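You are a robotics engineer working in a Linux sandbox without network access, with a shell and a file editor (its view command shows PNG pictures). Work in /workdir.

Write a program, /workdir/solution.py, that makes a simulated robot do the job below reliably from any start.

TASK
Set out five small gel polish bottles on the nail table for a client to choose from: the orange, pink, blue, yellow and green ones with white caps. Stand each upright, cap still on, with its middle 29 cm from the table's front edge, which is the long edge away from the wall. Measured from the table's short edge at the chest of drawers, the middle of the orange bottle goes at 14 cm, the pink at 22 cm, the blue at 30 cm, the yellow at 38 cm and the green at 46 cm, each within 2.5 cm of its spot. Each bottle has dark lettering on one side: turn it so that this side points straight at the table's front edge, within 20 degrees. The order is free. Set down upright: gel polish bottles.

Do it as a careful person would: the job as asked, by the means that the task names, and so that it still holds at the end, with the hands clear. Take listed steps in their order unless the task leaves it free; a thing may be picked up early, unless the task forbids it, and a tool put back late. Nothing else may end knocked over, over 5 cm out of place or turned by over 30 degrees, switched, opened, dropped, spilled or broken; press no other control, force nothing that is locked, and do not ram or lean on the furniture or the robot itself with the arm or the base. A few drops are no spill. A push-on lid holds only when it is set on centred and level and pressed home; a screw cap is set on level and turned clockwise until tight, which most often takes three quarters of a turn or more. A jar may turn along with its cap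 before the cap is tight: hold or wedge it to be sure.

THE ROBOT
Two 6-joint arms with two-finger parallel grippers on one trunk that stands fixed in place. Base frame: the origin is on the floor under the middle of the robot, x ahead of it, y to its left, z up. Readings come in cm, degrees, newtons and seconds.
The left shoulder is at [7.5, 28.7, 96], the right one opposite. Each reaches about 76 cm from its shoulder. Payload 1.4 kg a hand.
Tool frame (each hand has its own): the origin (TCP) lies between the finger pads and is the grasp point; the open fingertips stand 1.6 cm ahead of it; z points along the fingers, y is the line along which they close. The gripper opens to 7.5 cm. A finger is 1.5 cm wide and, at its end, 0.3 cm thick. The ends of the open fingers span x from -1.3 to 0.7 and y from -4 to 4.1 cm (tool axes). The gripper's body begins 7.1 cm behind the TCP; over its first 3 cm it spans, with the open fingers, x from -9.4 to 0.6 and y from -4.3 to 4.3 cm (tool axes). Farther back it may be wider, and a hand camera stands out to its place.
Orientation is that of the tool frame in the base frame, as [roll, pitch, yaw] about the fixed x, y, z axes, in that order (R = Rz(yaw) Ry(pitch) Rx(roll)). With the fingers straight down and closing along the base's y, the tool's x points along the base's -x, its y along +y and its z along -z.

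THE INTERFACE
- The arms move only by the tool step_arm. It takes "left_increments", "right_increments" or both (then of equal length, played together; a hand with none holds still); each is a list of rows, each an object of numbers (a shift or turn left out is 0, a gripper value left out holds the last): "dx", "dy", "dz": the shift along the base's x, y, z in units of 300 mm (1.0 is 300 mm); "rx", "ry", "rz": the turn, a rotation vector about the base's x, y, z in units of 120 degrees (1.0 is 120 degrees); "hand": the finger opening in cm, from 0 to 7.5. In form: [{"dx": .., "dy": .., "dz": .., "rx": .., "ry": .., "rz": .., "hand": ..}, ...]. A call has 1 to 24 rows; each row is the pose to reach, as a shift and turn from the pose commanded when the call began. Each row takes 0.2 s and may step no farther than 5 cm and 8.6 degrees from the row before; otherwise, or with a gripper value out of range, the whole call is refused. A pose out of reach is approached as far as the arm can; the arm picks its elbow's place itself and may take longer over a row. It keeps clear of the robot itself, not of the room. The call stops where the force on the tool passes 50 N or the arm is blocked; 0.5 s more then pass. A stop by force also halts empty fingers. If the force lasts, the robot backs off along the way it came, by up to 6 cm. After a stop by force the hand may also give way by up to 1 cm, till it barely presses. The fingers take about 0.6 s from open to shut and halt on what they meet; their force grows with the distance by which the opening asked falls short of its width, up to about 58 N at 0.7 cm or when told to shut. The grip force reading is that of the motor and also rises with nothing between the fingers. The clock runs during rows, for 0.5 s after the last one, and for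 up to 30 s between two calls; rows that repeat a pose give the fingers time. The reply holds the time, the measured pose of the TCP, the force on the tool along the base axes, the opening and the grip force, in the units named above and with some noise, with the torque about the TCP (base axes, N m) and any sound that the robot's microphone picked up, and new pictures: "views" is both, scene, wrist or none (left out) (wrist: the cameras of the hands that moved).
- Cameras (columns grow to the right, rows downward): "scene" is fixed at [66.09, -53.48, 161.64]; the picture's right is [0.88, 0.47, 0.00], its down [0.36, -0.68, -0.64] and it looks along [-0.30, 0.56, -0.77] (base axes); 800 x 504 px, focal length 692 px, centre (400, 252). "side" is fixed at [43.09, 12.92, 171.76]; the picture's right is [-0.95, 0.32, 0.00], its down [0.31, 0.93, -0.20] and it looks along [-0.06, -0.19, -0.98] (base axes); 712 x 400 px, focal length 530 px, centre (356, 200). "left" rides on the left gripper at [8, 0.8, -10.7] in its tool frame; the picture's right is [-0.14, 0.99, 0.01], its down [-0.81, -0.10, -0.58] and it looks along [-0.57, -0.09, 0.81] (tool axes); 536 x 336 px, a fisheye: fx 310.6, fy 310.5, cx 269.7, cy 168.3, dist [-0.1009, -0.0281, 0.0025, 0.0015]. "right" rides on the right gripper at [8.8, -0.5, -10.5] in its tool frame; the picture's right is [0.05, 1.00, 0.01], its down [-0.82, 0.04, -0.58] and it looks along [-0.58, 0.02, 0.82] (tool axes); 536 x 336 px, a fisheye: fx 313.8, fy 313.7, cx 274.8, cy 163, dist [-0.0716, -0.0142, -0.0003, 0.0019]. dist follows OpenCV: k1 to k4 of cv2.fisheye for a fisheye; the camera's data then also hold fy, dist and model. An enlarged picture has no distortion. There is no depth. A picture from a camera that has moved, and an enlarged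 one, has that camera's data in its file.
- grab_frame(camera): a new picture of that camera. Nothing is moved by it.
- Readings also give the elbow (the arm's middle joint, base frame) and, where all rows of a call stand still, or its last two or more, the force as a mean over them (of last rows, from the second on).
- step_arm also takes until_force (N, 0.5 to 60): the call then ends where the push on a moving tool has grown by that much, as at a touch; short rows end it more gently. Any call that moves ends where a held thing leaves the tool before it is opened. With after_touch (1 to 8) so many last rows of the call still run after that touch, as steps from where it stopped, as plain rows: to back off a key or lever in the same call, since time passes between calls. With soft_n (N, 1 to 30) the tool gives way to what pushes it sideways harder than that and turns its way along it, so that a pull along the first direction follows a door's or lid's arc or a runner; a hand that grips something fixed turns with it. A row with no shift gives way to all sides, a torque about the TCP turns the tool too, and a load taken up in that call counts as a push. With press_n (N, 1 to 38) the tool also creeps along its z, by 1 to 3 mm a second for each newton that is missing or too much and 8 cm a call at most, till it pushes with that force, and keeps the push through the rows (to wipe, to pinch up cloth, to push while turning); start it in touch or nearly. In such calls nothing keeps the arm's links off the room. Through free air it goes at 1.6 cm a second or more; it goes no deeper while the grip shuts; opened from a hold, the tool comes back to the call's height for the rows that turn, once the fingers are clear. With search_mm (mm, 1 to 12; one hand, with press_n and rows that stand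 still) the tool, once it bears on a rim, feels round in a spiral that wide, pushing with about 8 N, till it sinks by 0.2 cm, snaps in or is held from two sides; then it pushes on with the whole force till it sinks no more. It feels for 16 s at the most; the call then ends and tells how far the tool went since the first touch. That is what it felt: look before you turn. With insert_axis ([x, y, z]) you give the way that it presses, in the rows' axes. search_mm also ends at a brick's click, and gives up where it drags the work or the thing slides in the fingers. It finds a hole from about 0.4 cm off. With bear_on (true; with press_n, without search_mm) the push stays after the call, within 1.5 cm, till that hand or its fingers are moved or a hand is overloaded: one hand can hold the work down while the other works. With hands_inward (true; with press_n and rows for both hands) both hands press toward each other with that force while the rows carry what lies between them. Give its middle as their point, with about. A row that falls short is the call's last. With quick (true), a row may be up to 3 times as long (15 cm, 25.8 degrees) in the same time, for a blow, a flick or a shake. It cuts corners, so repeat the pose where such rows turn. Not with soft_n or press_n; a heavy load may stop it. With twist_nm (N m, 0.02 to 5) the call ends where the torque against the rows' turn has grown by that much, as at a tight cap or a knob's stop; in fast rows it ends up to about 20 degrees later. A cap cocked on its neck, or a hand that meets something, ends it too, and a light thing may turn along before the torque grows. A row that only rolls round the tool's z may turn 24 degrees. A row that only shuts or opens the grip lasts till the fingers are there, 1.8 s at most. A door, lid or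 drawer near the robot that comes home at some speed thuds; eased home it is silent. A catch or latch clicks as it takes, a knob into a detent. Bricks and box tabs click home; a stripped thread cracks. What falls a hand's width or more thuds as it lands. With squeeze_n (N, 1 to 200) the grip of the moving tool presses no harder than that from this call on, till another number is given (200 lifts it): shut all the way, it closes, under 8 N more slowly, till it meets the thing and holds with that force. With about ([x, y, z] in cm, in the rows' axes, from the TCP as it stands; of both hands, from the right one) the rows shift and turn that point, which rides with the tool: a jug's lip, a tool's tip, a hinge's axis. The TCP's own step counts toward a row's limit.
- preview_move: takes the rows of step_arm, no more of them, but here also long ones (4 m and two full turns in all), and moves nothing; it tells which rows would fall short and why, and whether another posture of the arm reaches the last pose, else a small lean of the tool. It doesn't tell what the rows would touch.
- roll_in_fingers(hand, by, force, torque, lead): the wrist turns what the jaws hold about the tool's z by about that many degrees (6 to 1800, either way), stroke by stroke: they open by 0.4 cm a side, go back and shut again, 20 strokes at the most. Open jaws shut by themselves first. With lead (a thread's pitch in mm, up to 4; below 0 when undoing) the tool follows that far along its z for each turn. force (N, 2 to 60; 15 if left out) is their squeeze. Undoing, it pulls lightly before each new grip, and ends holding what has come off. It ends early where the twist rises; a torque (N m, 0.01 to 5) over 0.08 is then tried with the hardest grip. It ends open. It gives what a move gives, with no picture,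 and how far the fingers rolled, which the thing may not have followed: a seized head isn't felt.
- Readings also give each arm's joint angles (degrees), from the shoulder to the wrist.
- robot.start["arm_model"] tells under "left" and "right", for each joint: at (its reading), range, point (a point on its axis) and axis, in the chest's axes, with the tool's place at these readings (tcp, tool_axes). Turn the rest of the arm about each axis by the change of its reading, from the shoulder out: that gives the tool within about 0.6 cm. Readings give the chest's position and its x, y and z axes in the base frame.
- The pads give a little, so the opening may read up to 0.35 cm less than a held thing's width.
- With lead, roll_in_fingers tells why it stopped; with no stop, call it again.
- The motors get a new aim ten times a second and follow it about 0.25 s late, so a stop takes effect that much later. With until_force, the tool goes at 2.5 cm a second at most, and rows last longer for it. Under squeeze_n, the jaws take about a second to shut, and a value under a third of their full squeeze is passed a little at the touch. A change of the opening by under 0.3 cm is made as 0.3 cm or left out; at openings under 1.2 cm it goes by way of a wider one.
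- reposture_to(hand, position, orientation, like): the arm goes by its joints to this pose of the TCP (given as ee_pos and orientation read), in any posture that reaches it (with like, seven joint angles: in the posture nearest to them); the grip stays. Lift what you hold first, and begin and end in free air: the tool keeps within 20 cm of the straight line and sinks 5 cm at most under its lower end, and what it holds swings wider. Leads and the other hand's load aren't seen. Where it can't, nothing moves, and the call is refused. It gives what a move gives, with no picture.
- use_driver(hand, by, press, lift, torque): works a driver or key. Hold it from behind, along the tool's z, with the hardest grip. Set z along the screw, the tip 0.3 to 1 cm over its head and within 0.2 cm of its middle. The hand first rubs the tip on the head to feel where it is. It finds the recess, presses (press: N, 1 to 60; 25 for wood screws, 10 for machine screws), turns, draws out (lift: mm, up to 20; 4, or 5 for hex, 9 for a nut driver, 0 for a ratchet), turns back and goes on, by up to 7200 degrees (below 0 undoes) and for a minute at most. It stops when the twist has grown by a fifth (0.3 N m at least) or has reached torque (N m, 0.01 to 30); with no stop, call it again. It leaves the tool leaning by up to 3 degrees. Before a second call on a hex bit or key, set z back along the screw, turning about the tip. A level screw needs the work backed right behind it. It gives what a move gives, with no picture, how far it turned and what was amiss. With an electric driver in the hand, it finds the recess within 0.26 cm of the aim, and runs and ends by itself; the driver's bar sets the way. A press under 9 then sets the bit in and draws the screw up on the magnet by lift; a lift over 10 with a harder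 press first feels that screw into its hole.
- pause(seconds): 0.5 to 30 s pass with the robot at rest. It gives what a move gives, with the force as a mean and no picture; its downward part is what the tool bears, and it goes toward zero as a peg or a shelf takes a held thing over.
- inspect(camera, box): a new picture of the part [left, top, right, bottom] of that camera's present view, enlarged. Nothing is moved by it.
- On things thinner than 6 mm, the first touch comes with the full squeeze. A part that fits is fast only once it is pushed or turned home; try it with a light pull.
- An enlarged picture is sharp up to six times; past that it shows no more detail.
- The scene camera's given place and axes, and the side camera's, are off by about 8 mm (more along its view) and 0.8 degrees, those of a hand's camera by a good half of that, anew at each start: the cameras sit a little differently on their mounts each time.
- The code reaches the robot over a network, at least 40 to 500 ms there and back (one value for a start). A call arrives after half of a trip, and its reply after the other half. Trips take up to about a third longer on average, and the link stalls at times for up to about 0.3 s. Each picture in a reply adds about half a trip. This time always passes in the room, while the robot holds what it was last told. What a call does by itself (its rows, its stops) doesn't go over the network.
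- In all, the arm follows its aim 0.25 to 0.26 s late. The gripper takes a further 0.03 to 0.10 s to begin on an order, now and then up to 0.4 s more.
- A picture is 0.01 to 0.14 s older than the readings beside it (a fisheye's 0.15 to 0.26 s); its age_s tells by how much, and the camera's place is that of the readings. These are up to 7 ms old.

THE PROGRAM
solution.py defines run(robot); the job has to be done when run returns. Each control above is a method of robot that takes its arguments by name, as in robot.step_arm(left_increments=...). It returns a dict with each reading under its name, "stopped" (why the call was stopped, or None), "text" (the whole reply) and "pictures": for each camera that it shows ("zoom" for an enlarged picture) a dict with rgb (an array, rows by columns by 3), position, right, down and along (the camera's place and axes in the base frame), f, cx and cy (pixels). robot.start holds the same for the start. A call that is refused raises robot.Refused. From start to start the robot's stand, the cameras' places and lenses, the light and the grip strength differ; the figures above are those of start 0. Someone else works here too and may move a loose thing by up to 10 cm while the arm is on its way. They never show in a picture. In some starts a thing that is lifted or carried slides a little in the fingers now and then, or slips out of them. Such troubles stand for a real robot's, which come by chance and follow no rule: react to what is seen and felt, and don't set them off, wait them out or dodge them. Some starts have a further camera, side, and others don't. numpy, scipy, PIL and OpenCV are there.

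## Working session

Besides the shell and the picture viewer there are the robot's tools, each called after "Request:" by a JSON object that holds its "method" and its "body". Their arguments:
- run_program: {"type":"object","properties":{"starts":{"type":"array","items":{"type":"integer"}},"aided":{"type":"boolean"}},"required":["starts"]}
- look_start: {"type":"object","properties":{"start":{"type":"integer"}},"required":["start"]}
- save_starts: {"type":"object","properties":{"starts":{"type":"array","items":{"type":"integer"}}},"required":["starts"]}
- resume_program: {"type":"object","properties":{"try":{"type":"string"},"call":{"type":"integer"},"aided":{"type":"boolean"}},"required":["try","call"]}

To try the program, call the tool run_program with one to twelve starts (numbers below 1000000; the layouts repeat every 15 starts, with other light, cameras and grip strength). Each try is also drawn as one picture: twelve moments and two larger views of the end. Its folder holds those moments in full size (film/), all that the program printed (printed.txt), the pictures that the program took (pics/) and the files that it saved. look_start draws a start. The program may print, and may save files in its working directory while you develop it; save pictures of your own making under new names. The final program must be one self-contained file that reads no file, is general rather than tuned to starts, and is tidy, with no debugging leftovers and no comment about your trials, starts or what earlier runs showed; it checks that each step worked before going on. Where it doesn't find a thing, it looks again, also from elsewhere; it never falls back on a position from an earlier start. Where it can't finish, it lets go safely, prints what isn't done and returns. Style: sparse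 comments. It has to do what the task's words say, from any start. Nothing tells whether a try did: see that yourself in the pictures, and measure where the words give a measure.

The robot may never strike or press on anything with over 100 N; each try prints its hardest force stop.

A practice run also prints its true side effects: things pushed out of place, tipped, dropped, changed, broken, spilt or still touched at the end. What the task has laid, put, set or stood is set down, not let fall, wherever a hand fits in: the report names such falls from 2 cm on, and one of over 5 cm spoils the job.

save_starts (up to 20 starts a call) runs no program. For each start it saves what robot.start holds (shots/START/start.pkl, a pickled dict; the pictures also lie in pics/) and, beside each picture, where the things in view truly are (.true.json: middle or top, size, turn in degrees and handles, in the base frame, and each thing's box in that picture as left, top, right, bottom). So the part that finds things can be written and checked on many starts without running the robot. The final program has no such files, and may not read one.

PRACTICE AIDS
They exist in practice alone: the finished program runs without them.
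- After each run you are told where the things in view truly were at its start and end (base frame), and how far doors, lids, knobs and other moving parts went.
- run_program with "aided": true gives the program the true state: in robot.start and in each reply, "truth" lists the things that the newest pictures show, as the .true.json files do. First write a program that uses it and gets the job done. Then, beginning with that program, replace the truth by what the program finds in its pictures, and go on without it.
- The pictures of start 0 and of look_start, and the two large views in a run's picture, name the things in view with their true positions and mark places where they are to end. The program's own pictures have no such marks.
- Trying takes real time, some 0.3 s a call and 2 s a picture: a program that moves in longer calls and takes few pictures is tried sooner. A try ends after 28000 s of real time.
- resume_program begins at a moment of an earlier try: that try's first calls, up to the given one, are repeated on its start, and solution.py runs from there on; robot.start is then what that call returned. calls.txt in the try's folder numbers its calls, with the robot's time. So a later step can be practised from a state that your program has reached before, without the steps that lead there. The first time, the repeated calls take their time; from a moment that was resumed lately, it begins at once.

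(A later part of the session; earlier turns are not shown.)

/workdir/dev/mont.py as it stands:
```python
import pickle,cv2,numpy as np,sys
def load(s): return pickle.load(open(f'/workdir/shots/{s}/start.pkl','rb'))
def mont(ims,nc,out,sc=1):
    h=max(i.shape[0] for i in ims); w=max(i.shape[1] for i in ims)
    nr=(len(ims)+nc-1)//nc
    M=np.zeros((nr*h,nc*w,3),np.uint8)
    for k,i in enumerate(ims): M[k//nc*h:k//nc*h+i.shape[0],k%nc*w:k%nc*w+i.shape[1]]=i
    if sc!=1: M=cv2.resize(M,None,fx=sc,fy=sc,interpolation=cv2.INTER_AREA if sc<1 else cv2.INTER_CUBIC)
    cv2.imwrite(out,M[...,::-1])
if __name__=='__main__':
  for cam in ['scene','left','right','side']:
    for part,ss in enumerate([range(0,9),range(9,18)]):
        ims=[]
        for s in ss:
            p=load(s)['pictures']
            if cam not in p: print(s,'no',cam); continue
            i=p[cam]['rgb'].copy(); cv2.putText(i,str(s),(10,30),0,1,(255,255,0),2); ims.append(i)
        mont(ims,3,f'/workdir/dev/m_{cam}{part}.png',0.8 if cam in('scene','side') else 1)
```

```bash
cd /workdir && cat src/4_job.py; cat dev/shim.py
```

```text
# ---------------------------------------------------------------- the job

class Job:
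    # Poses of the left hand for looking at the table, heights over its top; mirrored for the right.
    LOOKOUTS = np.array([[27, 27, 26, -25, 18], [29, 15, 26, 0, 4], [28, 40, 24, -45, 22],
                         [36, 20, 28, -15, 14]], float)

    def __init__(self, robot):
        self.robot = robot
        readings = dict(robot.start)
        self.arms = {side: Arm(robot, side, readings) for side in HANDS}
        pictures = robot.start["pictures"]
        self.lenses = {camera: View(camera, picture) for camera, picture in pictures.items()}
        self.moments = []
        self.table = None
        self.height = None
        self.bottles = {}
        self.set_down = None
        self.sizes = []
        self.attempts = dict.fromkeys(FROM_SHORT_EDGE, 0)
        self.take_in([View(camera, picture) for camera, picture in pictures.items()])

    @property
    def size(self):
        return float(np.median(self.sizes)) if self.sizes else 1.0

    # ---- looking

    def take_in(self, views):
        """Adds pictures of one moment to the map and returns their sightings."""
        if self.height is None:
            self.height = rough_height([sight(view) for view in views])
        if self.height is None:
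            return []
        sightings = [sight(view, self.height) for view in views]
        moments = self.moments + [sightings]
        if len(self.moments) < 2 or not self.edges_known():
            self.moments = moments
            self.table = rough_table(sum(moments, []), self.height)
        if self.table is None:
            return []
        self.table = adjust(moments, self.table)
        self.height = self.table.corner[2]
        return sightings

    def edges_known(self):
        """Whether at least two pictures agree with the map on each of the two edges."""
        def agrees(s, edge):
            points = on_level(s.view.origin, s.edges[edge] @ s.view.axes.T, self.height)
            return np.abs(self.table.measure(points)[:, edge]).max() < 0.6

        return self.table is not None and all(
            sum(edge in s.edges and agrees(s, edge) for s in sum(self.moments, [])) >= 2
            for edge in (0, 1))

    def park(self, lookout=0):
        for side, arm in self.arms.items():
            pose = self.LOOKOUTS[lookout] * ([1, 1, 1, 1, 1] if side == "left" else [1, -1, 1, -1, 1])
            pose[2] = arm.position[2] if self.height is None else pose[2] + self.height
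            if norm((pose - arm.pose)[:3]) > 3:
                arm.move(pose, pace=4.0)

    def grab(self, camera):
        view = View(camera, self.robot.grab_frame(camera=camera)["pictures"][camera])
        arm = self.arms.get(camera)
        if arm:
            shift = camera_shift(view, arm.position, arm.axes, arm.width)
            if shift is not None:
                arm.camera_shifts.append(shift)
        return view

    def enlarge(self, view, error, colour, middle, margin):
        """The outline of the bottle nearest to this place in an enlarged picture, or None."""
        line = unit(middle - view.origin)
        rim = view.pixels(middle + margin * heading(np.arange(0.0, 360.0, 30.0))[:, :2] @ across(line))
        low, high = np.maximum(rim.min(0), 0).astype(int), np.minimum(rim.max(0), view.size).astype(int)
        if (high - low).min() < 16:
            return None
        reply = self.robot.inspect(camera=view.camera, box=low.tolist() + high.tolist())
        zoom = View(view.camera, reply["pictures"]["zoom"])
        zoom.correct(error)
        outlines = [outline for outline in find_outlines(zoom, colour)
                    if 0.65 < fit_size(outline, middle) < 1.5]
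        return min(outlines, key=lambda outline: norm(outline.fit().middle - middle), default=None)

    def look_closely(self, arm, colour, middle, margin=4.0):
        lens = self.lenses[arm.side]
        arm.place_camera(lens)
        return self.enlarge(lens, arm.camera_error, colour, middle, margin)

    def locate(self, colour, sightings):
        """The bottle's middle and the sightings that agree on it."""
        seen = [s for s in sightings if colour in s.rays]
        if not seen:
            return None, []
        places = np.array([s.place(colour, self.height + MIDDLE) for s in seen])
        weights = np.array([(1.0 if s.outlines[colour].whole else 0.2)
                            / (0.05 + s.outlines[colour].fit().misfit) for s in seen])
        close = norm(places[:, None] - places) < 1.5
        agreed = close[np.argmax(close @ weights)]
        middle = np.average(places[agreed], axis=0, weights=weights[agreed])
        return middle, list(itertools.compress(seen, agreed))

    def examine(self, colour, middle, sightings):
        """Finds out from enlarged pictures how a bottle stands and where its lettering points."""
        bottle = Bottle(middle, UP)
        outlines = {s.view.camera: s.outlines[colour] for s in sightings}
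        for s in sorted(sightings, key=lambda s: norm(s.view.origin - middle)):
            outline = self.enlarge(s.view, s.view.error, colour, middle, 4.5)
            if outline is None or not outline.whole:
                continue
            outlines[s.view.camera] = outline
            fit = outline.fit(UP, self.size)
            if fit.misfit < 0.04:
                self.sizes.append(fit_size(outline, middle))
                facing, exact = read_lettering(outline.view, fit, self.size)
                if exact:
                    return Bottle(middle, UP, facing, True)
                if bottle.facing is None:
                    bottle.facing = facing
        axis = lying_axis(list(outlines.values()))
        return bottle if axis is None else Bottle(middle - (MIDDLE - RADIUS) * UP, axis)

    def survey(self):
        """Brings the map up to date, looking from further places while something is missing."""
        bottles = {}
        for lookout in range(len(self.LOOKOUTS)):
            self.park(lookout)
            sightings = self.take_in([self.grab(camera) for camera in self.lenses])
            for colour in HUES:
                middle, seen = self.locate(colour, sightings)
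                if not seen:
                    continue
                known = bottles.get(colour) or self.bottles.get(colour)
                leeway = 2.0 if colour == self.set_down else 0.8
                if known and known.upright and norm((known.middle - middle)[:2]) < leeway:
                    bottles[colour] = Bottle(middle, UP, known.facing, known.exact)
                elif colour in FROM_SHORT_EDGE:
                    bottles[colour] = self.examine(colour, middle, seen)
                else:
                    bottles[colour] = Bottle(middle, UP)
            if self.edges_known() and all(colour in bottles for colour in FROM_SHORT_EDGE):
                break
        self.bottles, self.set_down = bottles, None

    # ---- deciding

    def goal(self, colour):
        spot = self.table.point(FROM_FRONT_EDGE, FROM_SHORT_EDGE[colour])
        return Bottle(spot + MIDDLE * UP, UP, self.table.inward + 180)

    def fault(self, colour, distance=1.5, angle=11.0):
        """What is still wrong with this bottle, or None."""
        bottle = self.bottles.get(colour)
        if bottle is None:
            return "was not found"
        goal = self.goal(colour)
        if not bottle.upright:
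            return "lies on its side"
        if norm((bottle.middle - goal.middle)[:2]) > distance:
            return "is not on its spot"
        if not bottle.exact or abs(wrap(bottle.facing - goal.facing)) > angle:
            return "does not show its lettering to the front"
        return None

    def plan(self, colour, bottle, result, ignore_others=False):
        others = [] if ignore_others else [b for name, b in self.bottles.items() if name != colour]
        return plan_move(bottle, result, others, self.height, self.size)

    def direct_move(self, colour):
        bottle = self.bottles[colour]
        if bottle.upright and bottle.facing is not None:
            return self.plan(colour, bottle, self.goal(colour))
        return None

    def preparing_move(self, colour):
        """A move to a free place, after which the bottle is easier to bring to its spot."""
        bottle, goal = self.bottles[colour], self.goal(colour)
        spots = [self.table.point(back, along) for back in (10, 15, 20) for along in range(10, 51, 5)]
        spots.sort(key=lambda spot: norm(spot - bottle.middle))
        if bottle.upright:
            if bottle.facing is None:
                # Lettering that the hands' cameras can't see points away from them.
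                bottle = Bottle(bottle.middle, UP, self.table.inward)
            spin = wrap(goal.facing - bottle.facing)
            results = [Bottle(spot + MIDDLE * UP, UP, bottle.facing + share * spin)
                       for spot in spots for share in (0.65, 0.35)]
        else:
            results = [Bottle(spot + MIDDLE * UP, UP) for spot in spots]
            results += [Bottle(spot + RADIUS * UP, heading(azimuth))
                        for spot in spots for azimuth in (180.0, 120.0, -120.0)]
        moves = []
        for result in results:
            move = self.plan(colour, bottle, result)
            if move is None:
                continue
            aim = goal if bottle.upright else Bottle(result.middle + (MIDDLE - RADIUS) * UP, UP)
            if bottle.upright == result.upright and not self.plan(colour, result, aim, True):
                move.cost += 20 + 0.2 * norm(result.middle - goal.middle)
            move.cost += 0 if result.upright else 10
            moves.append(move)
            if sum(move.cost < 20 for move in moves) >= 8:
                break
        return min(moves, key=lambda move: move.cost, default=None)

    def choose(self):
        """The next bottle and its move, or None if nothing more can be done."""
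        open_colours = [colour for colour in FROM_SHORT_EDGE
                        if colour in self.bottles and self.attempts[colour] < 8 and self.fault(colour)]
        for planner in (self.direct_move, self.preparing_move):
            choices = [(colour, planner(colour)) for colour in open_colours]
            choices = [(colour, move) for colour, move in choices if move]
            choices.sort(key=lambda choice: choice[1].cost + self.attempts[choice[0]])
            for colour, move in choices:
                route = [hover(move.pick, self.height), move.pick,
                         *carry_route(move.pick, move.place, move.lift, move.detour), move.place]
                if self.arms[move.side].can_follow(route):
                    return colour, move
        return None

    # ---- handling

    def approach(self, arm, colour, move):
        """Brings the open fingers round the cap; returns the bottle as this hand sees it."""
        bottle = self.bottles[colour]
        above = hover(move.pick, self.height)
        arm.open(OPENING)
        arm.move(shifted(above, 4 * UP), pace=4.0)
        arm.move(above, pace=2.0)
        self.check_unmoved(colour)
        middle, facing, exact = bottle.middle, bottle.facing, bottle.exact
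        for visit in range(5):
            outline = self.look_closely(arm, colour, middle, 4.0 if visit else 5.0)
            fit = outline and outline.fit(bottle.axis, self.size)
            if not fit or fit.misfit > 0.08 or norm(fit.middle - middle) > (1.5 if visit else 3.0):
                raise Setback(f"the {colour} bottle is not as it was last seen")
            middle = fit.middle
            if bottle.upright and not exact:
                read, exact = read_lettering(outline.view, fit, self.size)
                facing = read if exact else facing
            grip = shifted(move.pick, middle - bottle.middle)
            miss = (grip[:3] - arm.position) @ arm.axes
            if (np.abs(miss) < np.array([0.3, 0.2, 0.35]) * (1 + visit / 3)).all():
                return Bottle(middle, bottle.axis, facing, exact)
            arm.move(grip, pace=1.0)
            arm.settle(grip, 0.2, tries=2)
        raise Setback(f"the fingers did not get round the {colour} cap")

    def check_unmoved(self, colour):
        """Makes sure by the scene camera that no bottle has been moved since the survey."""
        view = self.grab("scene")
        view.correct(next(s.view.error for s in self.moments[0] if s.view.camera == "scene"))
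        sighting = sight(view, self.height)
        for name, outline in sighting.outlines.items():
            known = self.bottles.get(name)
            if known and outline.whole and outline.fit().misfit < 0.07:
                if 2.0 < norm(sighting.place(name, known.middle[2]) - known.middle) < 13.0:
                    raise Setback(f"the {name} bottle has been moved")

    def in_hand(self, arm, colour, expected):
        """How the bottle sits in the fingers, in the tool frame."""
        if not 1.1 < arm.width / self.size < 2.1:
            raise Setback(f"the {colour} bottle is not in the fingers")
        outline = self.look_closely(arm, colour, arm.position + arm.axes @ expected.middle, 4.5)
        fit = outline and outline.fit_leaning(arm.axes @ expected.axis, self.size)
        if not fit or fit.misfit > 0.06:
            return expected
        return Fit((fit.middle - arm.position) @ arm.axes, fit.axis @ arm.axes, fit.misfit)

    def carry_out(self, colour, move):
        arm = self.arms[move.side]
        planned = self.bottles[colour]
        seen = self.approach(arm, colour, move)
        place = move.place.copy()
        if seen.exact and planned.facing is not None:
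            for share in (1.0, 0.6, 0.3):
                turned = move.place + [0, 0, 0, share * wrap(planned.facing - seen.facing), 0]
                if self.feasible(arm, colour, turned):
                    place = turned
                    break

        arm.shut()
        self.touch = pick = arm.pose
        held = self.in_hand(arm, colour, Fit((seen.middle - arm.position) @ arm.axes,
                                             seen.axis @ arm.axes, 0.0))
        place[:3] += pick[:3] - move.pick[:3]
        start, *route = carry_route(pick, place, move.lift, move.detour)
        arm.move(start, pace=1.0)
        arm.settle(start, 0.5)
        for pose in route:
            arm.move(pose, pace=1.0, leg=4.0)

        now = self.in_hand(arm, colour, held)
        place[:3] -= hand_axes(place) @ (now.middle - held.middle)
        arm.lower_to_touch(place)
        middle = arm.position + arm.axes @ now.middle
        self.let_go(arm)

        del self.bottles[colour]
        outline = self.look_closely(arm, colour, middle)
        fit = outline and outline.fit(UP, self.size)
        if fit and move.result.upright and fit.misfit < 0.06 and norm(fit.middle - middle) < 1.5:
            facing, exact = read_lettering(outline.view, outline.fit_leaning(UP, self.size), self.size)
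            if exact:
                self.bottles[colour], self.set_down = Bottle(move.result.middle, UP, facing, True), colour

    def feasible(self, arm, colour, pose):
        obstacles = np.reshape([b.balls() for name, b in self.bottles.items() if name != colour], (-1, 4))
        return reach_margin(arm.side, pose) > 1.0 and hand_clearance(pose, obstacles, self.height) > 0.3

    def let_go(self, arm):
        arm.open(OPENING)
        above = hover(arm.pose, self.height)
        if arm.position[2] < above[2]:
            arm.move(shifted(above, UP), pace=1.2)

    def withdraw(self, arm):
        if arm.position[2] < self.height + CLEAR_HEIGHT + 2:
            arm.move(at_height(shifted(arm.pose, -2 * heading(arm.pose[3])), self.height + CLEAR_HEIGHT + 4))

    def work(self):
        self.survey()
        while self.table is not None:
            choice = self.choose()
            if choice is None:
                break
            colour, move = choice
            self.attempts[colour] += 1
            arm = self.arms[move.side]
            try:
                self.carry_out(colour, move)
            except (Setback, self.robot.Refused) as setback:
                print(f"Looking again: {setback}.")
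                self.bottles.pop(colour, None)
                self.let_go(arm)
            self.withdraw(arm)
            self.survey()

    def report(self):
        if self.table is None:
            print("Not done: the table's corner and the bottles were not found.")
            return
        faults = {colour: self.fault(colour, 2.5, 20.0) for colour in FROM_SHORT_EDGE}
        for colour, fault in faults.items():
            if fault:
                print(f"Not done: the {colour} bottle {fault}.")
        if not any(faults.values()):
            print("All five bottles stand on their spots with the lettering to the front.")


def run(robot):
    job = Job(robot)
    job.work()
    job.report()


# ======================= DEV SHIM
import pickle as _pk, traceback as _tb, time as _time
np.set_printoptions(precision=2, suppress=True, linewidth=200)
_LOG = []
import builtins as _bi
def print(*a):
    with open('trace.txt', 'a') as f: _bi.print(*a, file=f)
    if not str(a[0]).startswith((' ', '@')): _bi.print(*a)
class _Robot:
    def __init__(s, r): s._r = r; s.start = r.start; s.Refused = r.Refused; s.n = 0; _LOG.append(('start', {}, _strip(r.start)))
    def __getattr__(s, name):
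        def call(**kw):
            s.n += 1
            r = getattr(s._r, name)(**kw); _LOG.append((name, kw, _strip(r)))
            if name == 'step_arm':
                S = 'left' if 'left_increments' in kw else 'right'; w = kw[S + '_increments'][-1]
                print(f"   #{s.n} {r['t']} {S[0]} d", np.array([w['dx'], w['dy'], w['dz']]) * 30, r[S + '_ee_pos'], r[S + '_orientation'], 'F', r[S + '_wrist_force'], r[S + '_width'], r[S + '_finger_force'], r['stopped'] or '', *[l for l in r['text'].split('\n') if 'sound' in l or 'heard' in l])
            elif name == 'preview_move': print(f'   #{s.n} preview', r['text'][:200])
            return r
        return call
def _strip(r):
    r = dict(r); r['pictures'] = {k: {a: b for a, b in v.items() if a != 'rgb'} for k, v in r.get('pictures', {}).items()}; return r
def _wrap(owner, name, show):
    f = owner[name] if isinstance(owner, dict) else getattr(owner, name)
    def g(*a, **k):
        t = _time.process_time(); r = f(*a, **k); m = show(r, *a)
        if m: print(f'@{_R.n} {name}:', *m, '(%.1fs)' % (_time.process_time() - t))
        return r
    owner.__setitem__(name, g) if isinstance(owner, dict) else setattr(owner, name, g)
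def _b(j, c, b): return f"{c}{j.table.measure(b.middle)}{'' if b.upright else ' LYING %.0f' % azimuth_of(b.axis)} {None if b.facing is None else round(wrap(b.facing - j.table.inward - 180))}{'' if b.exact else '?'}"
_wrap(Job, 'survey', lambda r, j, *a: j.table and (j.table.corner, round(j.table.inward, 1), 'size %.3f' % j.size, *[_b(j, c, b) for c, b in j.bottles.items()]))
_wrap(Job, 'choose', lambda r, j: r and (r[0], r[1].side, r[1].pick, r[1].place, r[1].lift, r[1].detour, round(r[1].cost, 1)))
def _enl(r, j, view, error, colour, middle, *a):
    _LOG.append(('enlarge', dict(n=_R.n, camera=view.camera, error=error, colour=colour, middle=middle), None))
    if r is None: return (view.camera, colour, 'NONE')
    f = r.fit(UP, j.size); return (view.camera, colour, f.middle, 'off', f.middle - middle, 'misfit %.3f' % f.misfit, r.whole)
_wrap(Job, 'enlarge', _enl)
_wrap(Job, 'in_hand', lambda r, *a: r and (r.middle, r.axis, '%.3f' % r.misfit))
_wrap(globals(), 'read_lettering', lambda r, v, f, s: (r[0] is not None and round(wrap(r[0])), r[1], 'rel', r[0] is not None and round(wrap(r[0] - azimuth_of(v.origin - f.middle)))))
_wrap(globals(), 'camera_shift', lambda r, v, p, a, w: (v.camera, w, r))
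_run = run
def _before(robot): pass
def run(robot):
    global _R
    _R = _Robot(robot)
    try:
        _before(_R); _run(_R)
    except Exception: print(_tb.format_exc())
    _pk.dump(_LOG, open('log.pkl', 'wb'))
```

```bash
cd /workdir && cat dev/ev.py dev/an.py dev/lg.py dev/show.py dev/mm.py; ls runs/007_start2 runs/007_start2/pics | head -30
```

```text
import sys; sys.path.insert(0,'/workdir/dev')
from lg import *; src(globals())
import re
def true_table(T):
    t=[t for t in T if t['name']=='nail table'][0]; k=t['size'][0]/144
    B=sorted([np.array(b['centre']) for b in T if b['name']=='gel bottle'],key=lambda c:c[1])
    inward=azimuth_of(B[0]-np.array(t['top']))-azimuth_of(np.array([-29.1,-60.0]))
    return Table(np.array(t['top'])-46.1*k*heading(inward)-75*k*heading(inward+90),inward),k
if __name__=='__main__':
  from tr import truth
  for run in sys.argv[1:]:
    calls,_=log(run); s=int(run.rstrip('/').split('start')[-1]); tb,k=true_table(truth(s%15)); out=[]
    if calls[0][2].get('truth'):
        last=max(n for n,c in enumerate(calls) if c[0]=='step_arm')
        B={tuple(t['centre']):t for c in calls[last:] for t in c[2].get('truth',[]) if t['name']=='gel bottle' and c[2]['pictures']}
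        for c,al in FROM_SHORT_EDGE.items():
            t=min(B.values(),key=lambda t:norm(tb.measure(np.array(t['centre']))-[29,al])); e=tb.measure(np.array(t['centre']))-[29,al]
            out.append('%.1f,%.1f/%d%s'%(*e,round(wrap(t['yaw']+90-tb.inward)),' TILT' if t['tilt']>3 else ''))
    tr=open(run+'/trace.txt').read()
    print(run[5:],'t',[c[2]['t'] for c in calls if 't' in c[2]][-1],'moves',tr.count('choose:'),'k %.3f'%k,re.findall(r'size \S+',tr)[-1:],*out)
    for l in tr.split('\n'):
        if l and l[0] not in ' @' and not l.startswith('All five'): print('     ',l[:170])
import sys; sys.path.insert(0,'/workdir/dev')
from lg import *; src(globals())
np.set_printoptions(precision=2,suppress=True,linewidth=200)
A=[]
for run in sys.argv[2:]:
    calls,_=log(run); held=None
    for n,(name,kw,r) in enumerate(calls):
        if name!='step_arm': continue
        S='left' if 'left_increments' in kw else 'right'; p=np.array(r[S+'_ee_pos']); R=Rotation.from_euler('xyz',r[S+'_orientation'],degrees=True).as_matrix(); w=r[S+'_width']
        T=[t for t in r['truth'] if t['name']=='gel bottle']; h=kw[S+'_increments'][-1].get('hand')
        t=min(T,key=lambda t:norm(np.array(t['centre'])-p)) if T else None
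        if h==0: held=[]; n0=n
        if held is not None and t:
            if h and h>1:
                z0=held[0][2]['foot_top_z'][0]
                d0=np.array(held[0][2]['centre'])-held[0][0]; d1=np.array(held[-1][2]['centre'])-held[-1][0]
                f=lambda d,R:np.array([d@np.cross(R[:,1],UP),d@R[:,1],d[2]])
                A.append(np.r_[f(d0,held[0][1]),f(d1,held[-1][1]),d1-d0,np.array(t['centre'])-held[-1][2]['centre']])
                if sys.argv[1]=='v' or np.ptp([x[3] for x in held])>.035: print(run[-8:],n0,S[0],'h',*['%.1f'%(x[2]['foot_top_z'][0]-z0) for x in held],'| w',*sorted({x[3] for x in held},reverse=True),'| tilt',max(x[2]['tilt'] for x in held),'jump',p-held[-1][0])
                held=None
            else: held.append((p,R,t,w))
A=np.array(A); print(len(A),'pick(fwd,left,up) place(..) change(xyz) release'); print('median',np.median(A,0)); print('std',A.std(0))
import pickle,sys,glob,json,cv2,numpy as np
def log(run): 
    L=pickle.load(open(f'{run}/log.pkl','rb')); calls=[l for l in L if l[0]!='enlarge']; return calls,[l[1] for l in L if l[0]=='enlarge']
import functools
@functools.lru_cache(None)
def files(run):
    calls,_=log(run); ns=[n for n,c in enumerate(calls) if n and c[2]['pictures']]
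    F=sorted({f.split('/')[-1].split('_')[0] for f in glob.glob(f'{run}/pics/*.png')},key=int)[1:]
    return {n:f'{run}/pics/{f}_{list(calls[n][2]["pictures"])[0]}' for n,f in zip(ns,F)}
def pic(run,n):
    f=files(run)[n]; p=json.load(open(f+'.json')); p['rgb']=cv2.imread(f+'.png')[...,::-1].copy(); return p
def src(g):
    exec(''.join(open(f).read() for f in sorted(glob.glob('/workdir/src/*.py'))),g)
if __name__=='__main__':
    calls,_=log(sys.argv[1]); prev=set()
    for n in range(0,int(sys.argv[3])+1):
        T=calls[n][2].get('truth') or []
        now={(t['name'][:3],*t['centre'],t['yaw'],t['tilt']) for t in T if t['name'] in('gel bottle','brush cap')}
        if now-prev and n>=int(sys.argv[2]): print(n,sorted(now-prev))
        prev|=now
import sys; sys.path.insert(0,'/workdir/dev')
from lg import *; from mont import mont
ims=[]
for n in sys.argv[4:]:
    i=pic(sys.argv[1],int(n))['rgb']; cv2.putText(i,n,(5,25),0,0.9,(255,255,0),2); ims.append(i)
mont(ims,int(sys.argv[2]),'/workdir/dev/v.png',float(sys.argv[3]))
import sys,cv2
sys.path.insert(0,'/workdir/dev')
from mont import mont
# usage: mm.py out ncols scale files...
out,nc,sc=sys.argv[1],int(sys.argv[2]),float(sys.argv[3])
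ims=[]
for f in sys.argv[4:]:
    i=cv2.imread(f)[...,::-1].copy(); cv2.putText(i,f.split('/')[-1][:-4],(5,20),0,0.7,(255,255,0),2); ims.append(i)
mont(ims,nc,out,sc)
runs/007_start2:
calls.txt
film
film.png
log.pkl
pics
printed.txt
solution.py
trace.txt

runs/007_start2/pics:
000_left.json
000_left.png
000_right.json
000_right.png
000_scene.json
000_scene.png
000_side.json
000_side.png
004_scene.json
004_scene.png
005_right.json
005_right.png
006_left.json
006_left.png
007_side.json
007_side.png
008_zoom.json
008_zoom.png
009_zoom.json
```

```bash
cd /workdir && sed -n 1,110p runs/007_start2/trace.txt | cut -c1-220
```

```text
   #1 2.8 l d [-3.1  13.04  3.51] [26.99, 26.98, 102.82] [179.4, 17.7, 155.0] F [1.9, -1.2, 3.0] 7.5 0.0 
   #2 5.2 r d [ -3.52 -13.84   3.5 ] [27.05, -27.03, 102.8] [-179.7, 17.8, -155.1] F [3.8, 0.7, 3.6] 7.5 0.0 
@4 camera_shift: right 7.5 [-0.56 -0.2   0.08] (0.0s)
@5 camera_shift: left 7.5 [-0.95  0.25  0.41] (0.0s)
@7 enlarge: right orange [ 36.09 -13.2   79.07] off [-0.35 -0.26  0.65] misfit 0.024 True (0.0s)
@7 read_lettering: -125 True rel 8 (0.0s)
@8 enlarge: right pink [35.02 -4.67 78.44] off [0.01 0.17 0.02] misfit 0.022 True (0.0s)
@8 read_lettering: False False rel False (0.0s)
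@9 enlarge: left pink [35.06 -4.81 78.54] off [0.05 0.04 0.12] misfit 0.019 True (0.0s)
@9 read_lettering: 107 True rel -10 (0.0s)
@10 enlarge: left blue [37.71  2.85 78.36] off [ 0.18 -0.15 -0.06] misfit 0.021 True (0.0s)
@10 read_lettering: 121 True rel -5 (0.0s)
@11 enlarge: left yellow [36.18 11.08 78.46] off [ 0.09 -0.    0.05] misfit 0.025 True (0.0s)
@11 read_lettering: 126 True rel -7 (0.0s)
@12 enlarge: left green [38.84 18.84 78.31] off [ 0.22 -0.04 -0.1 ] misfit 0.027 True (0.0s)
@12 read_lettering: -134 False rel 76 (0.0s)
@13 enlarge: scene green [38.58 19.23 77.94] off [-0.04  0.35 -0.47] misfit 0.028 True (0.0s)
@13 read_lettering: -132 False rel -66 (0.0s)
@14 enlarge: side green [37.84 18.77 75.41] off [-0.78 -0.11 -3.01] misfit 0.045 True (0.0s)
@14 survey: [ 18.41 -26.71  76.62] -4.0 size 1.017 orange[17.02 15.01] 59 pink[15.03 22.97] -69 blue[17.   30.97] -55 yellow[15.   38.93] -50 green[16.98 46.89] 50? purple[17.98 57.84] None? (1.0s)
   #15 preview every row is in reach
@15 choose: green left [38.62 18.88 82.28 50.   25.  ] [50.55 17.15 82.28  0.22 25.  ] 1.3 [0. 0. 0.] 0.4 (0.4s)
   #16 13.6 l d [0. 0. 0.] [27.01, 27.0, 102.82] [179.8, 17.8, 154.9] F [1.7, -1.6, 2.2] 4.61 0.1 
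   #17 17.2 l d [ 10.65  -9.27 -11.4 ] [37.51, 17.75, 91.5] [-179.5, 24.9, -129.9] F [-0.3, 1.0, 1.7] 4.61 0.1 
   #18 18.9 l d [ 0.15 -0.02 -4.08] [37.66, 17.64, 87.47] [179.8, 24.9, -130.2] F [-3.3, 2.7, -0.2] 4.61 0.0 
@20 enlarge: left green [39.18 19.01 78.52] off [0.56 0.13 0.1 ] misfit 0.032 True (0.0s)
@20 read_lettering: -135 True rel -1 (0.0s)
   #21 22.0 l d [ 1.52  1.37 -5.09] [39.44, 18.86, 82.8] [-179.3, 25.5, -129.5] F [0.0, -0.9, 2.0] 4.61 0.1 
   #22 23.4 l d [-0.26  0.15 -0.42] [39.29, 19.15, 82.23] [-180.0, 25.4, -129.9] F [-2.3, 0.0, 1.4] 4.61 0.1 
   #23 24.8 l d [-0.11 -0.14  0.15] [39.19, 19.06, 82.19] [179.9, 25.0, -130.0] F [-1.3, 0.6, 0.9] 4.61 0.1 
@24 enlarge: left green [39.25 19.09 78.47] off [ 0.07  0.08 -0.05] misfit 0.028 True (0.0s)
   #25 29.3 l d [0. 0. 0.] [38.99, 19.02, 82.12] [179.5, 24.6, -130.3] F [-3.5, 1.2, 0.4] 1.63 16.6 
@26 enlarge: left green [38.97 19.2  78.51] off [-0.28  0.12  0.03] misfit 0.024 False (0.0s)
@26 in_hand: [1.34 0.1  3.43] [-0.45 -0.02 -0.89] 0.016 (0.0s)
   #27 31.2 l d [0.  0.  1.3] [38.52, 19.32, 82.47] [178.2, 24.2, -130.8] F [0.4, 0.1, -2.5] 1.63 16.3 
   #28 32.5 l d [ 0.47 -0.3   0.95] [39.06, 19.09, 83.59] [-180.0, 24.6, -130.0] F [1.0, -1.3, -4.6] 1.63 16.3 
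   #29 34.1 l d [ 2.95 -0.47 -0.09] [41.87, 18.47, 84.01] [-179.0, 25.0, -141.9] F [-2.6, 1.0, 0.5] 1.63 16.6 
   #30 36.0 l d [ 3.09 -0.32 -0.59] [45.22, 17.94, 83.54] [-179.8, 24.7, -154.6] F [-2.5, 0.6, 0.1] 1.63 16.4 
   #31 37.6 l d [ 2.85 -0.33 -0.06] [48.02, 17.7, 83.54] [179.9, 24.5, -167.1] F [-4.1, 1.4, 0.3] 1.63 16.5 
   #32 39.2 l d [ 2.9  -0.41 -0.12] [50.96, 17.24, 83.42] [-179.9, 25.3, -179.3] F [-3.4, 0.3, 0.4] 1.63 16.8 
@33 enlarge: left green [51.16 17.3  79.82] off [-0.06 -0.03  0.08] misfit 0.013 False (0.0s)
@33 in_hand: [1.27 0.06 3.48] [-0.5  -0.01 -0.87] 0.010 (0.0s)
   #34 41.0 l d [-0.07  0.05 -0.59] [51.19, 17.18, 83.27] [-179.7, 25.7, -179.3] F [0.2, -1.0, 1.2] 1.63 16.8 
   #35 42.5 l d [-0.21  0.09 -0.5 ] [51.04, 17.24, 82.69] [-179.9, 25.3, -179.3] F [0.3, -0.5, 1.5] 1.63 16.4 
   #36 43.9 l d [-0.12  0.05 -0.35] [50.74, 17.33, 82.28] [-180.0, 25.1, -179.3] F [-0.3, -0.8, 1.3] 1.63 16.4 
   #37 45.3 l d [ 0.06 -0.   -0.35] [50.91, 17.33, 82.12] [180.0, 25.0, -179.3] F [-5.1, 1.7, 0.7] 1.63 16.1 
   #38 46.7 l d [-0.04 -0.   -0.35] [50.93, 17.32, 82.11] [180.0, 25.1, -179.3] F [-1.6, -0.2, 2.1] 1.62 16.8 
   #39 48.1 l d [-0.05  0.   -0.35] [51.17, 17.26, 82.1] [-179.8, 25.6, -179.2] F [-2.5, -0.9, 2.7] 1.63 16.8 
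   #40 49.9 l d [0. 0. 0.] [51.15, 17.18, 82.16] [-179.8, 25.7, -179.3] F [0.5, -0.5, 0.1] 4.62 0.2 
   #41 52.1 l d [-1.5  -0.02  6.26] [49.07, 17.65, 86.23] [179.6, 23.8, -179.6] F [-0.5, 1.6, -1.8] 4.62 0.0 
@42 enlarge: left green [51.28 17.13 78.55] off [-0.24 -0.18  0.13] misfit 0.028 True (0.0s)
@42 read_lettering: 175 True rel -1 (0.0s)
   #43 54.0 l d [-2.   -0.02  5.19] [47.18, 17.42, 91.6] [-179.9, 23.9, -179.5] F [1.6, 0.2, -2.2] 4.62 0.1 
   #44 56.4 l d [-20.18   9.58  11.02] [27.2, 26.86, 103.28] [179.7, 18.8, 155.3] F [0.7, -0.5, 0.4] 4.62 0.0 
@46 camera_shift: right 7.5 [-0.54 -0.21  0.08] (0.0s)
@47 camera_shift: left 4.62 [-0.95  0.25  0.43] (0.0s)
@48 survey: [ 18.44 -26.71  76.56] -4.0 size 1.017 orange[17.03 15.03] 59 pink[15.04 23.  ] -69 blue[17.03 31.  ] -55 yellow[15.01 38.98] -50 green[28.73 46.09] -1 purple[18.   57.91] None? (1.2s)
   #49 preview every row is in reach
@49 choose: yellow left [ 36.15  11.11  82.22 -50.    25.  ] [50.04  9.16 82.22 -0.31 25.  ] 1.3 [0. 0. 0.] 0.4 (0.3s)
   #50 61.3 l d [0. 0. 0.] [27.2, 26.88, 103.28] [179.6, 18.8, 155.2] F [1.2, -1.8, 0.7] 4.62 0.0 
   #51 63.5 l d [  7.99 -14.62 -11.92] [34.91, 12.69, 91.46] [-179.4, 24.8, 130.6] F [-1.3, 1.9, -0.4] 4.62 0.0 
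   #52 65.2 l d [ 0.28 -0.43 -4.1 ] [35.44, 11.98, 87.76] [-179.6, 25.3, 130.0] F [-2.8, 1.5, 1.3] 4.62 0.1 
@54 enlarge: left yellow [37.17 10.42 78.58] off [ 1.02 -0.7   0.22] misfit 0.030 True (0.0s)
   #55 68.3 l d [ 1.73 -1.56 -5.32] [37.06, 10.54, 82.13] [-180.0, 24.9, 129.5] F [-1.2, 1.4, 0.6] 4.62 0.1 
   #56 69.7 l d [ 0.11 -0.12  0.31] [37.06, 10.48, 82.17] [179.7, 24.8, 129.7] F [-2.7, 1.7, -0.6] 4.62 0.0 
   #57 71.1 l d [ 0.11 -0.06  0.27] [37.35, 10.28, 82.56] [179.8, 25.0, 129.9] F [-2.2, 2.0, -0.6] 4.62 0.0 
@58 enlarge: left yellow [37.14 10.39 78.59] off [-0.03 -0.03  0.01] misfit 0.022 True (0.0s)
   #59 76.2 l d [0. 0. 0.] [37.32, 10.29, 82.56] [-180.0, 24.9, 130.2] F [-1.2, 0.6, 0.5] 1.49 16.6 
@60 enlarge: left yellow [37.22 10.53 78.63] off [0.08 0.14 0.04] misfit 0.028 True (0.0s)
@60 in_hand: [1.78 0.06 3.63] [-0.5  -0.03 -0.86] 0.019 (0.0s)
   #61 78.0 l d [0.  0.  1.3] [36.98, 10.53, 83.02] [-179.6, 23.7, 130.4] F [0.2, 0.2, -2.4] 1.5 16.8 
   #62 79.4 l d [ 0.34 -0.24  0.84] [37.34, 10.28, 83.93] [179.9, 24.9, 130.2] F [0.6, -0.3, -2.0] 1.5 16.2 
   #63 81.2 l d [ 3.46 -0.48 -0.03] [40.8, 9.37, 84.54] [179.7, 26.3, 141.8] F [1.5, 0.0, -0.4] 1.49 16.3 
   #64 83.1 l d [ 3.46 -0.06 -0.68] [44.44, 9.28, 83.97] [-179.7, 24.8, 155.0] F [-4.2, 1.6, -0.6] 1.49 17.1 
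   #65 84.9 l d [ 3.38 -0.47 -0.06] [47.8, 8.92, 84.0] [179.8, 25.3, 167.6] F [-5.0, 2.5, 0.8] 1.49 17.1 
   #66 86.7 l d [ 3.41 -0.59 -0.14] [51.2, 8.28, 83.93] [179.9, 24.8, 179.3] F [-4.9, 2.0, -1.1] 1.49 16.3 
@67 enlarge: left yellow [50.89  8.36 80.04] off [-0.22  0.01  0.15] misfit 0.025 True (0.0s)
@67 in_hand: [1.78 0.06 3.63] [-0.53 -0.02 -0.85] 0.018 (0.0s)
   #68 88.5 l d [ 0.01  0.04 -0.64] [51.25, 8.22, 83.62] [180.0, 24.7, 179.8] F [-3.4, 0.4, 1.3] 1.49 16.0 
   #69 89.9 l d [-0.02  0.07 -0.46] [51.34, 8.28, 83.21] [-179.8, 24.9, 179.9] F [-0.2, 0.0, 1.4] 1.49 16.7 
   #70 91.3 l d [-0.08  0.04 -0.35] [51.21, 8.31, 82.62] [-179.9, 25.0, 179.7] F [4.5, -1.9, 0.8] 1.49 16.3 
   #71 92.7 l d [ 0.    0.02 -0.35] [51.3, 8.3, 82.58] [-179.8, 25.2, 179.8] F [1.4, 0.2, 1.9] 1.5 16.6 
   #72 94.1 l d [-0.05  0.02 -0.35] [51.47, 8.18, 82.54] [-179.5, 25.7, -179.9] F [-2.5, 0.8, 2.5] 1.49 16.5 
   #73 95.5 l d [0. 0. 0.] [51.47, 8.19, 82.52] [-179.5, 25.7, -179.9] F [-0.2, -0.8, 2.3] 4.59 0.0 
   #74 97.7 l d [-1.5   0.    5.84] [49.49, 8.63, 86.52] [178.9, 23.9, 179.1] F [1.4, 0.0, -1.5] 4.59 0.0 
@75 enlarge: left yellow [51.16  8.08 78.71] off [-0.28 -0.13  0.21] misfit 0.028 True (0.0s)
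@75 read_lettering: 173 True rel -2 (0.0s)
   #76 99.6 l d [-2.    0.02  4.84] [47.63, 8.54, 91.64] [179.6, 24.1, 179.7] F [-0.5, 1.7, -2.0] 4.59 0.1 
   #77 102.2 l d [-20.63  18.46  10.92] [27.32, 27.08, 103.28] [-179.7, 18.7, 155.8] F [1.0, -0.3, -1.1] 4.59 0.0 
@79 camera_shift: right 7.5 [-0.54 -0.21  0.08] (0.0s)
@80 camera_shift: left 4.59 [-0.92  0.23  0.42] (0.0s)
@81 survey: [ 18.52 -26.7   76.6 ] -4.0 size 1.017 orange[17.03 15.01] 59 pink[15.02 22.99] -69 blue[17. 31.] -55 yellow[29.25 37.14] -3 green[28.71 46.08] -1 purple[17.99 57.88] None? (1.1s)
   #82 preview every row is in reach
@82 choose: orange right [ 36.55 -12.91  82.26  55.    25.  ] [ 48.42 -14.75  82.26  -3.59  25.  ] 1.3 [0. 0. 0.] 0.5 (0.3s)
   #83 107.0 r d [0. 0. 0.] [27.04, -27.05, 102.83] [-179.6, 17.9, -155.1] F [1.3, 0.3, 2.0] 4.61 0.1 
   #84 109.2 r d [  8.65  12.91 -11.43] [35.36, -14.22, 91.36] [179.8, 24.5, -125.3] F [-3.8, -1.8, -1.6] 4.61 0.0 
   #85 110.6 r d [ 0.33  0.08 -3.96] [36.1, -13.91, 87.74] [-179.7, 25.8, -124.8] F [2.5, 1.2, 1.3] 4.61 0.0 
@87 enlarge: right orange [ 37.23 -11.69  78.91] off [0.68 1.22 0.51] misfit 0.029 True (0.0s)
   #88 113.8 r d [ 1.13  2.22 -4.96] [36.79, -11.95, 82.5] [179.5, 24.6, -124.5] F [-2.0, -2.2, 0.6] 4.61 0.1 
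   #89 115.2 r d [0.44 0.26 0.28] [37.4, -11.67, 82.83] [180.0, 25.2, -125.3] F [-4.6, -1.5, 0.4] 4.61 0.1 
@90 enlarge: right orange [ 37.06 -11.78  78.79] off [-0.17 -0.09 -0.13] misfit 0.025 True (0.0s)
   #91 119.9 r d [0. 0. 0.] [37.39, -11.65, 82.8] [180.0, 25.2, -125.3] F [-2.5, -1.6, 1.0] 1.33 16.6 
@92 enlarge: right orange [ 37.12 -11.91  78.85] off [ 0.06 -0.13  0.06] misfit 0.025 True (0.0s)
@92 in_hand: [2.01 0.07 3.44] [-0.43  0.01 -0.9 ] 0.025 (0.0s)
   #93 121.8 r d [0.  0.  1.3] [37.19, -11.81, 83.28] [179.4, 24.1, -125.6] F [0.3, 0.2, -2.3] 1.28 14.0 
   #94 123.2 r d [0.2  0.16 0.82] [37.52, -11.6, 84.21] [-179.8, 25.3, -125.2] F [1.2, 1.1, -2.5] 1.26 17.0 
   #95 124.7 r d [ 2.9  -0.48 -0.05] [40.28, -11.82, 84.83] [-179.9, 26.0, -139.0] F [-3.0, -1.6, -0.7] 1.26 17.2 
   #96 126.6 r d [ 3.05 -0.75 -0.73] [43.44, -12.68, 84.13] [-179.7, 25.3, -154.5] F [-3.4, -1.3, -0.8] 1.26 17.5 
   #97 128.2 r d [ 2.91 -0.4  -0.01] [46.37, -13.03, 84.15] [-180.0, 25.1, -169.2] F [-1.1, 0.1, -0.1] 1.26 17.3 
   #98 129.9 r d [ 2.89 -0.46 -0.05] [49.23, -13.38, 84.1] [-180.0, 25.0, 176.5] F [-4.2, -0.9, -0.7] 1.26 17.4 
```

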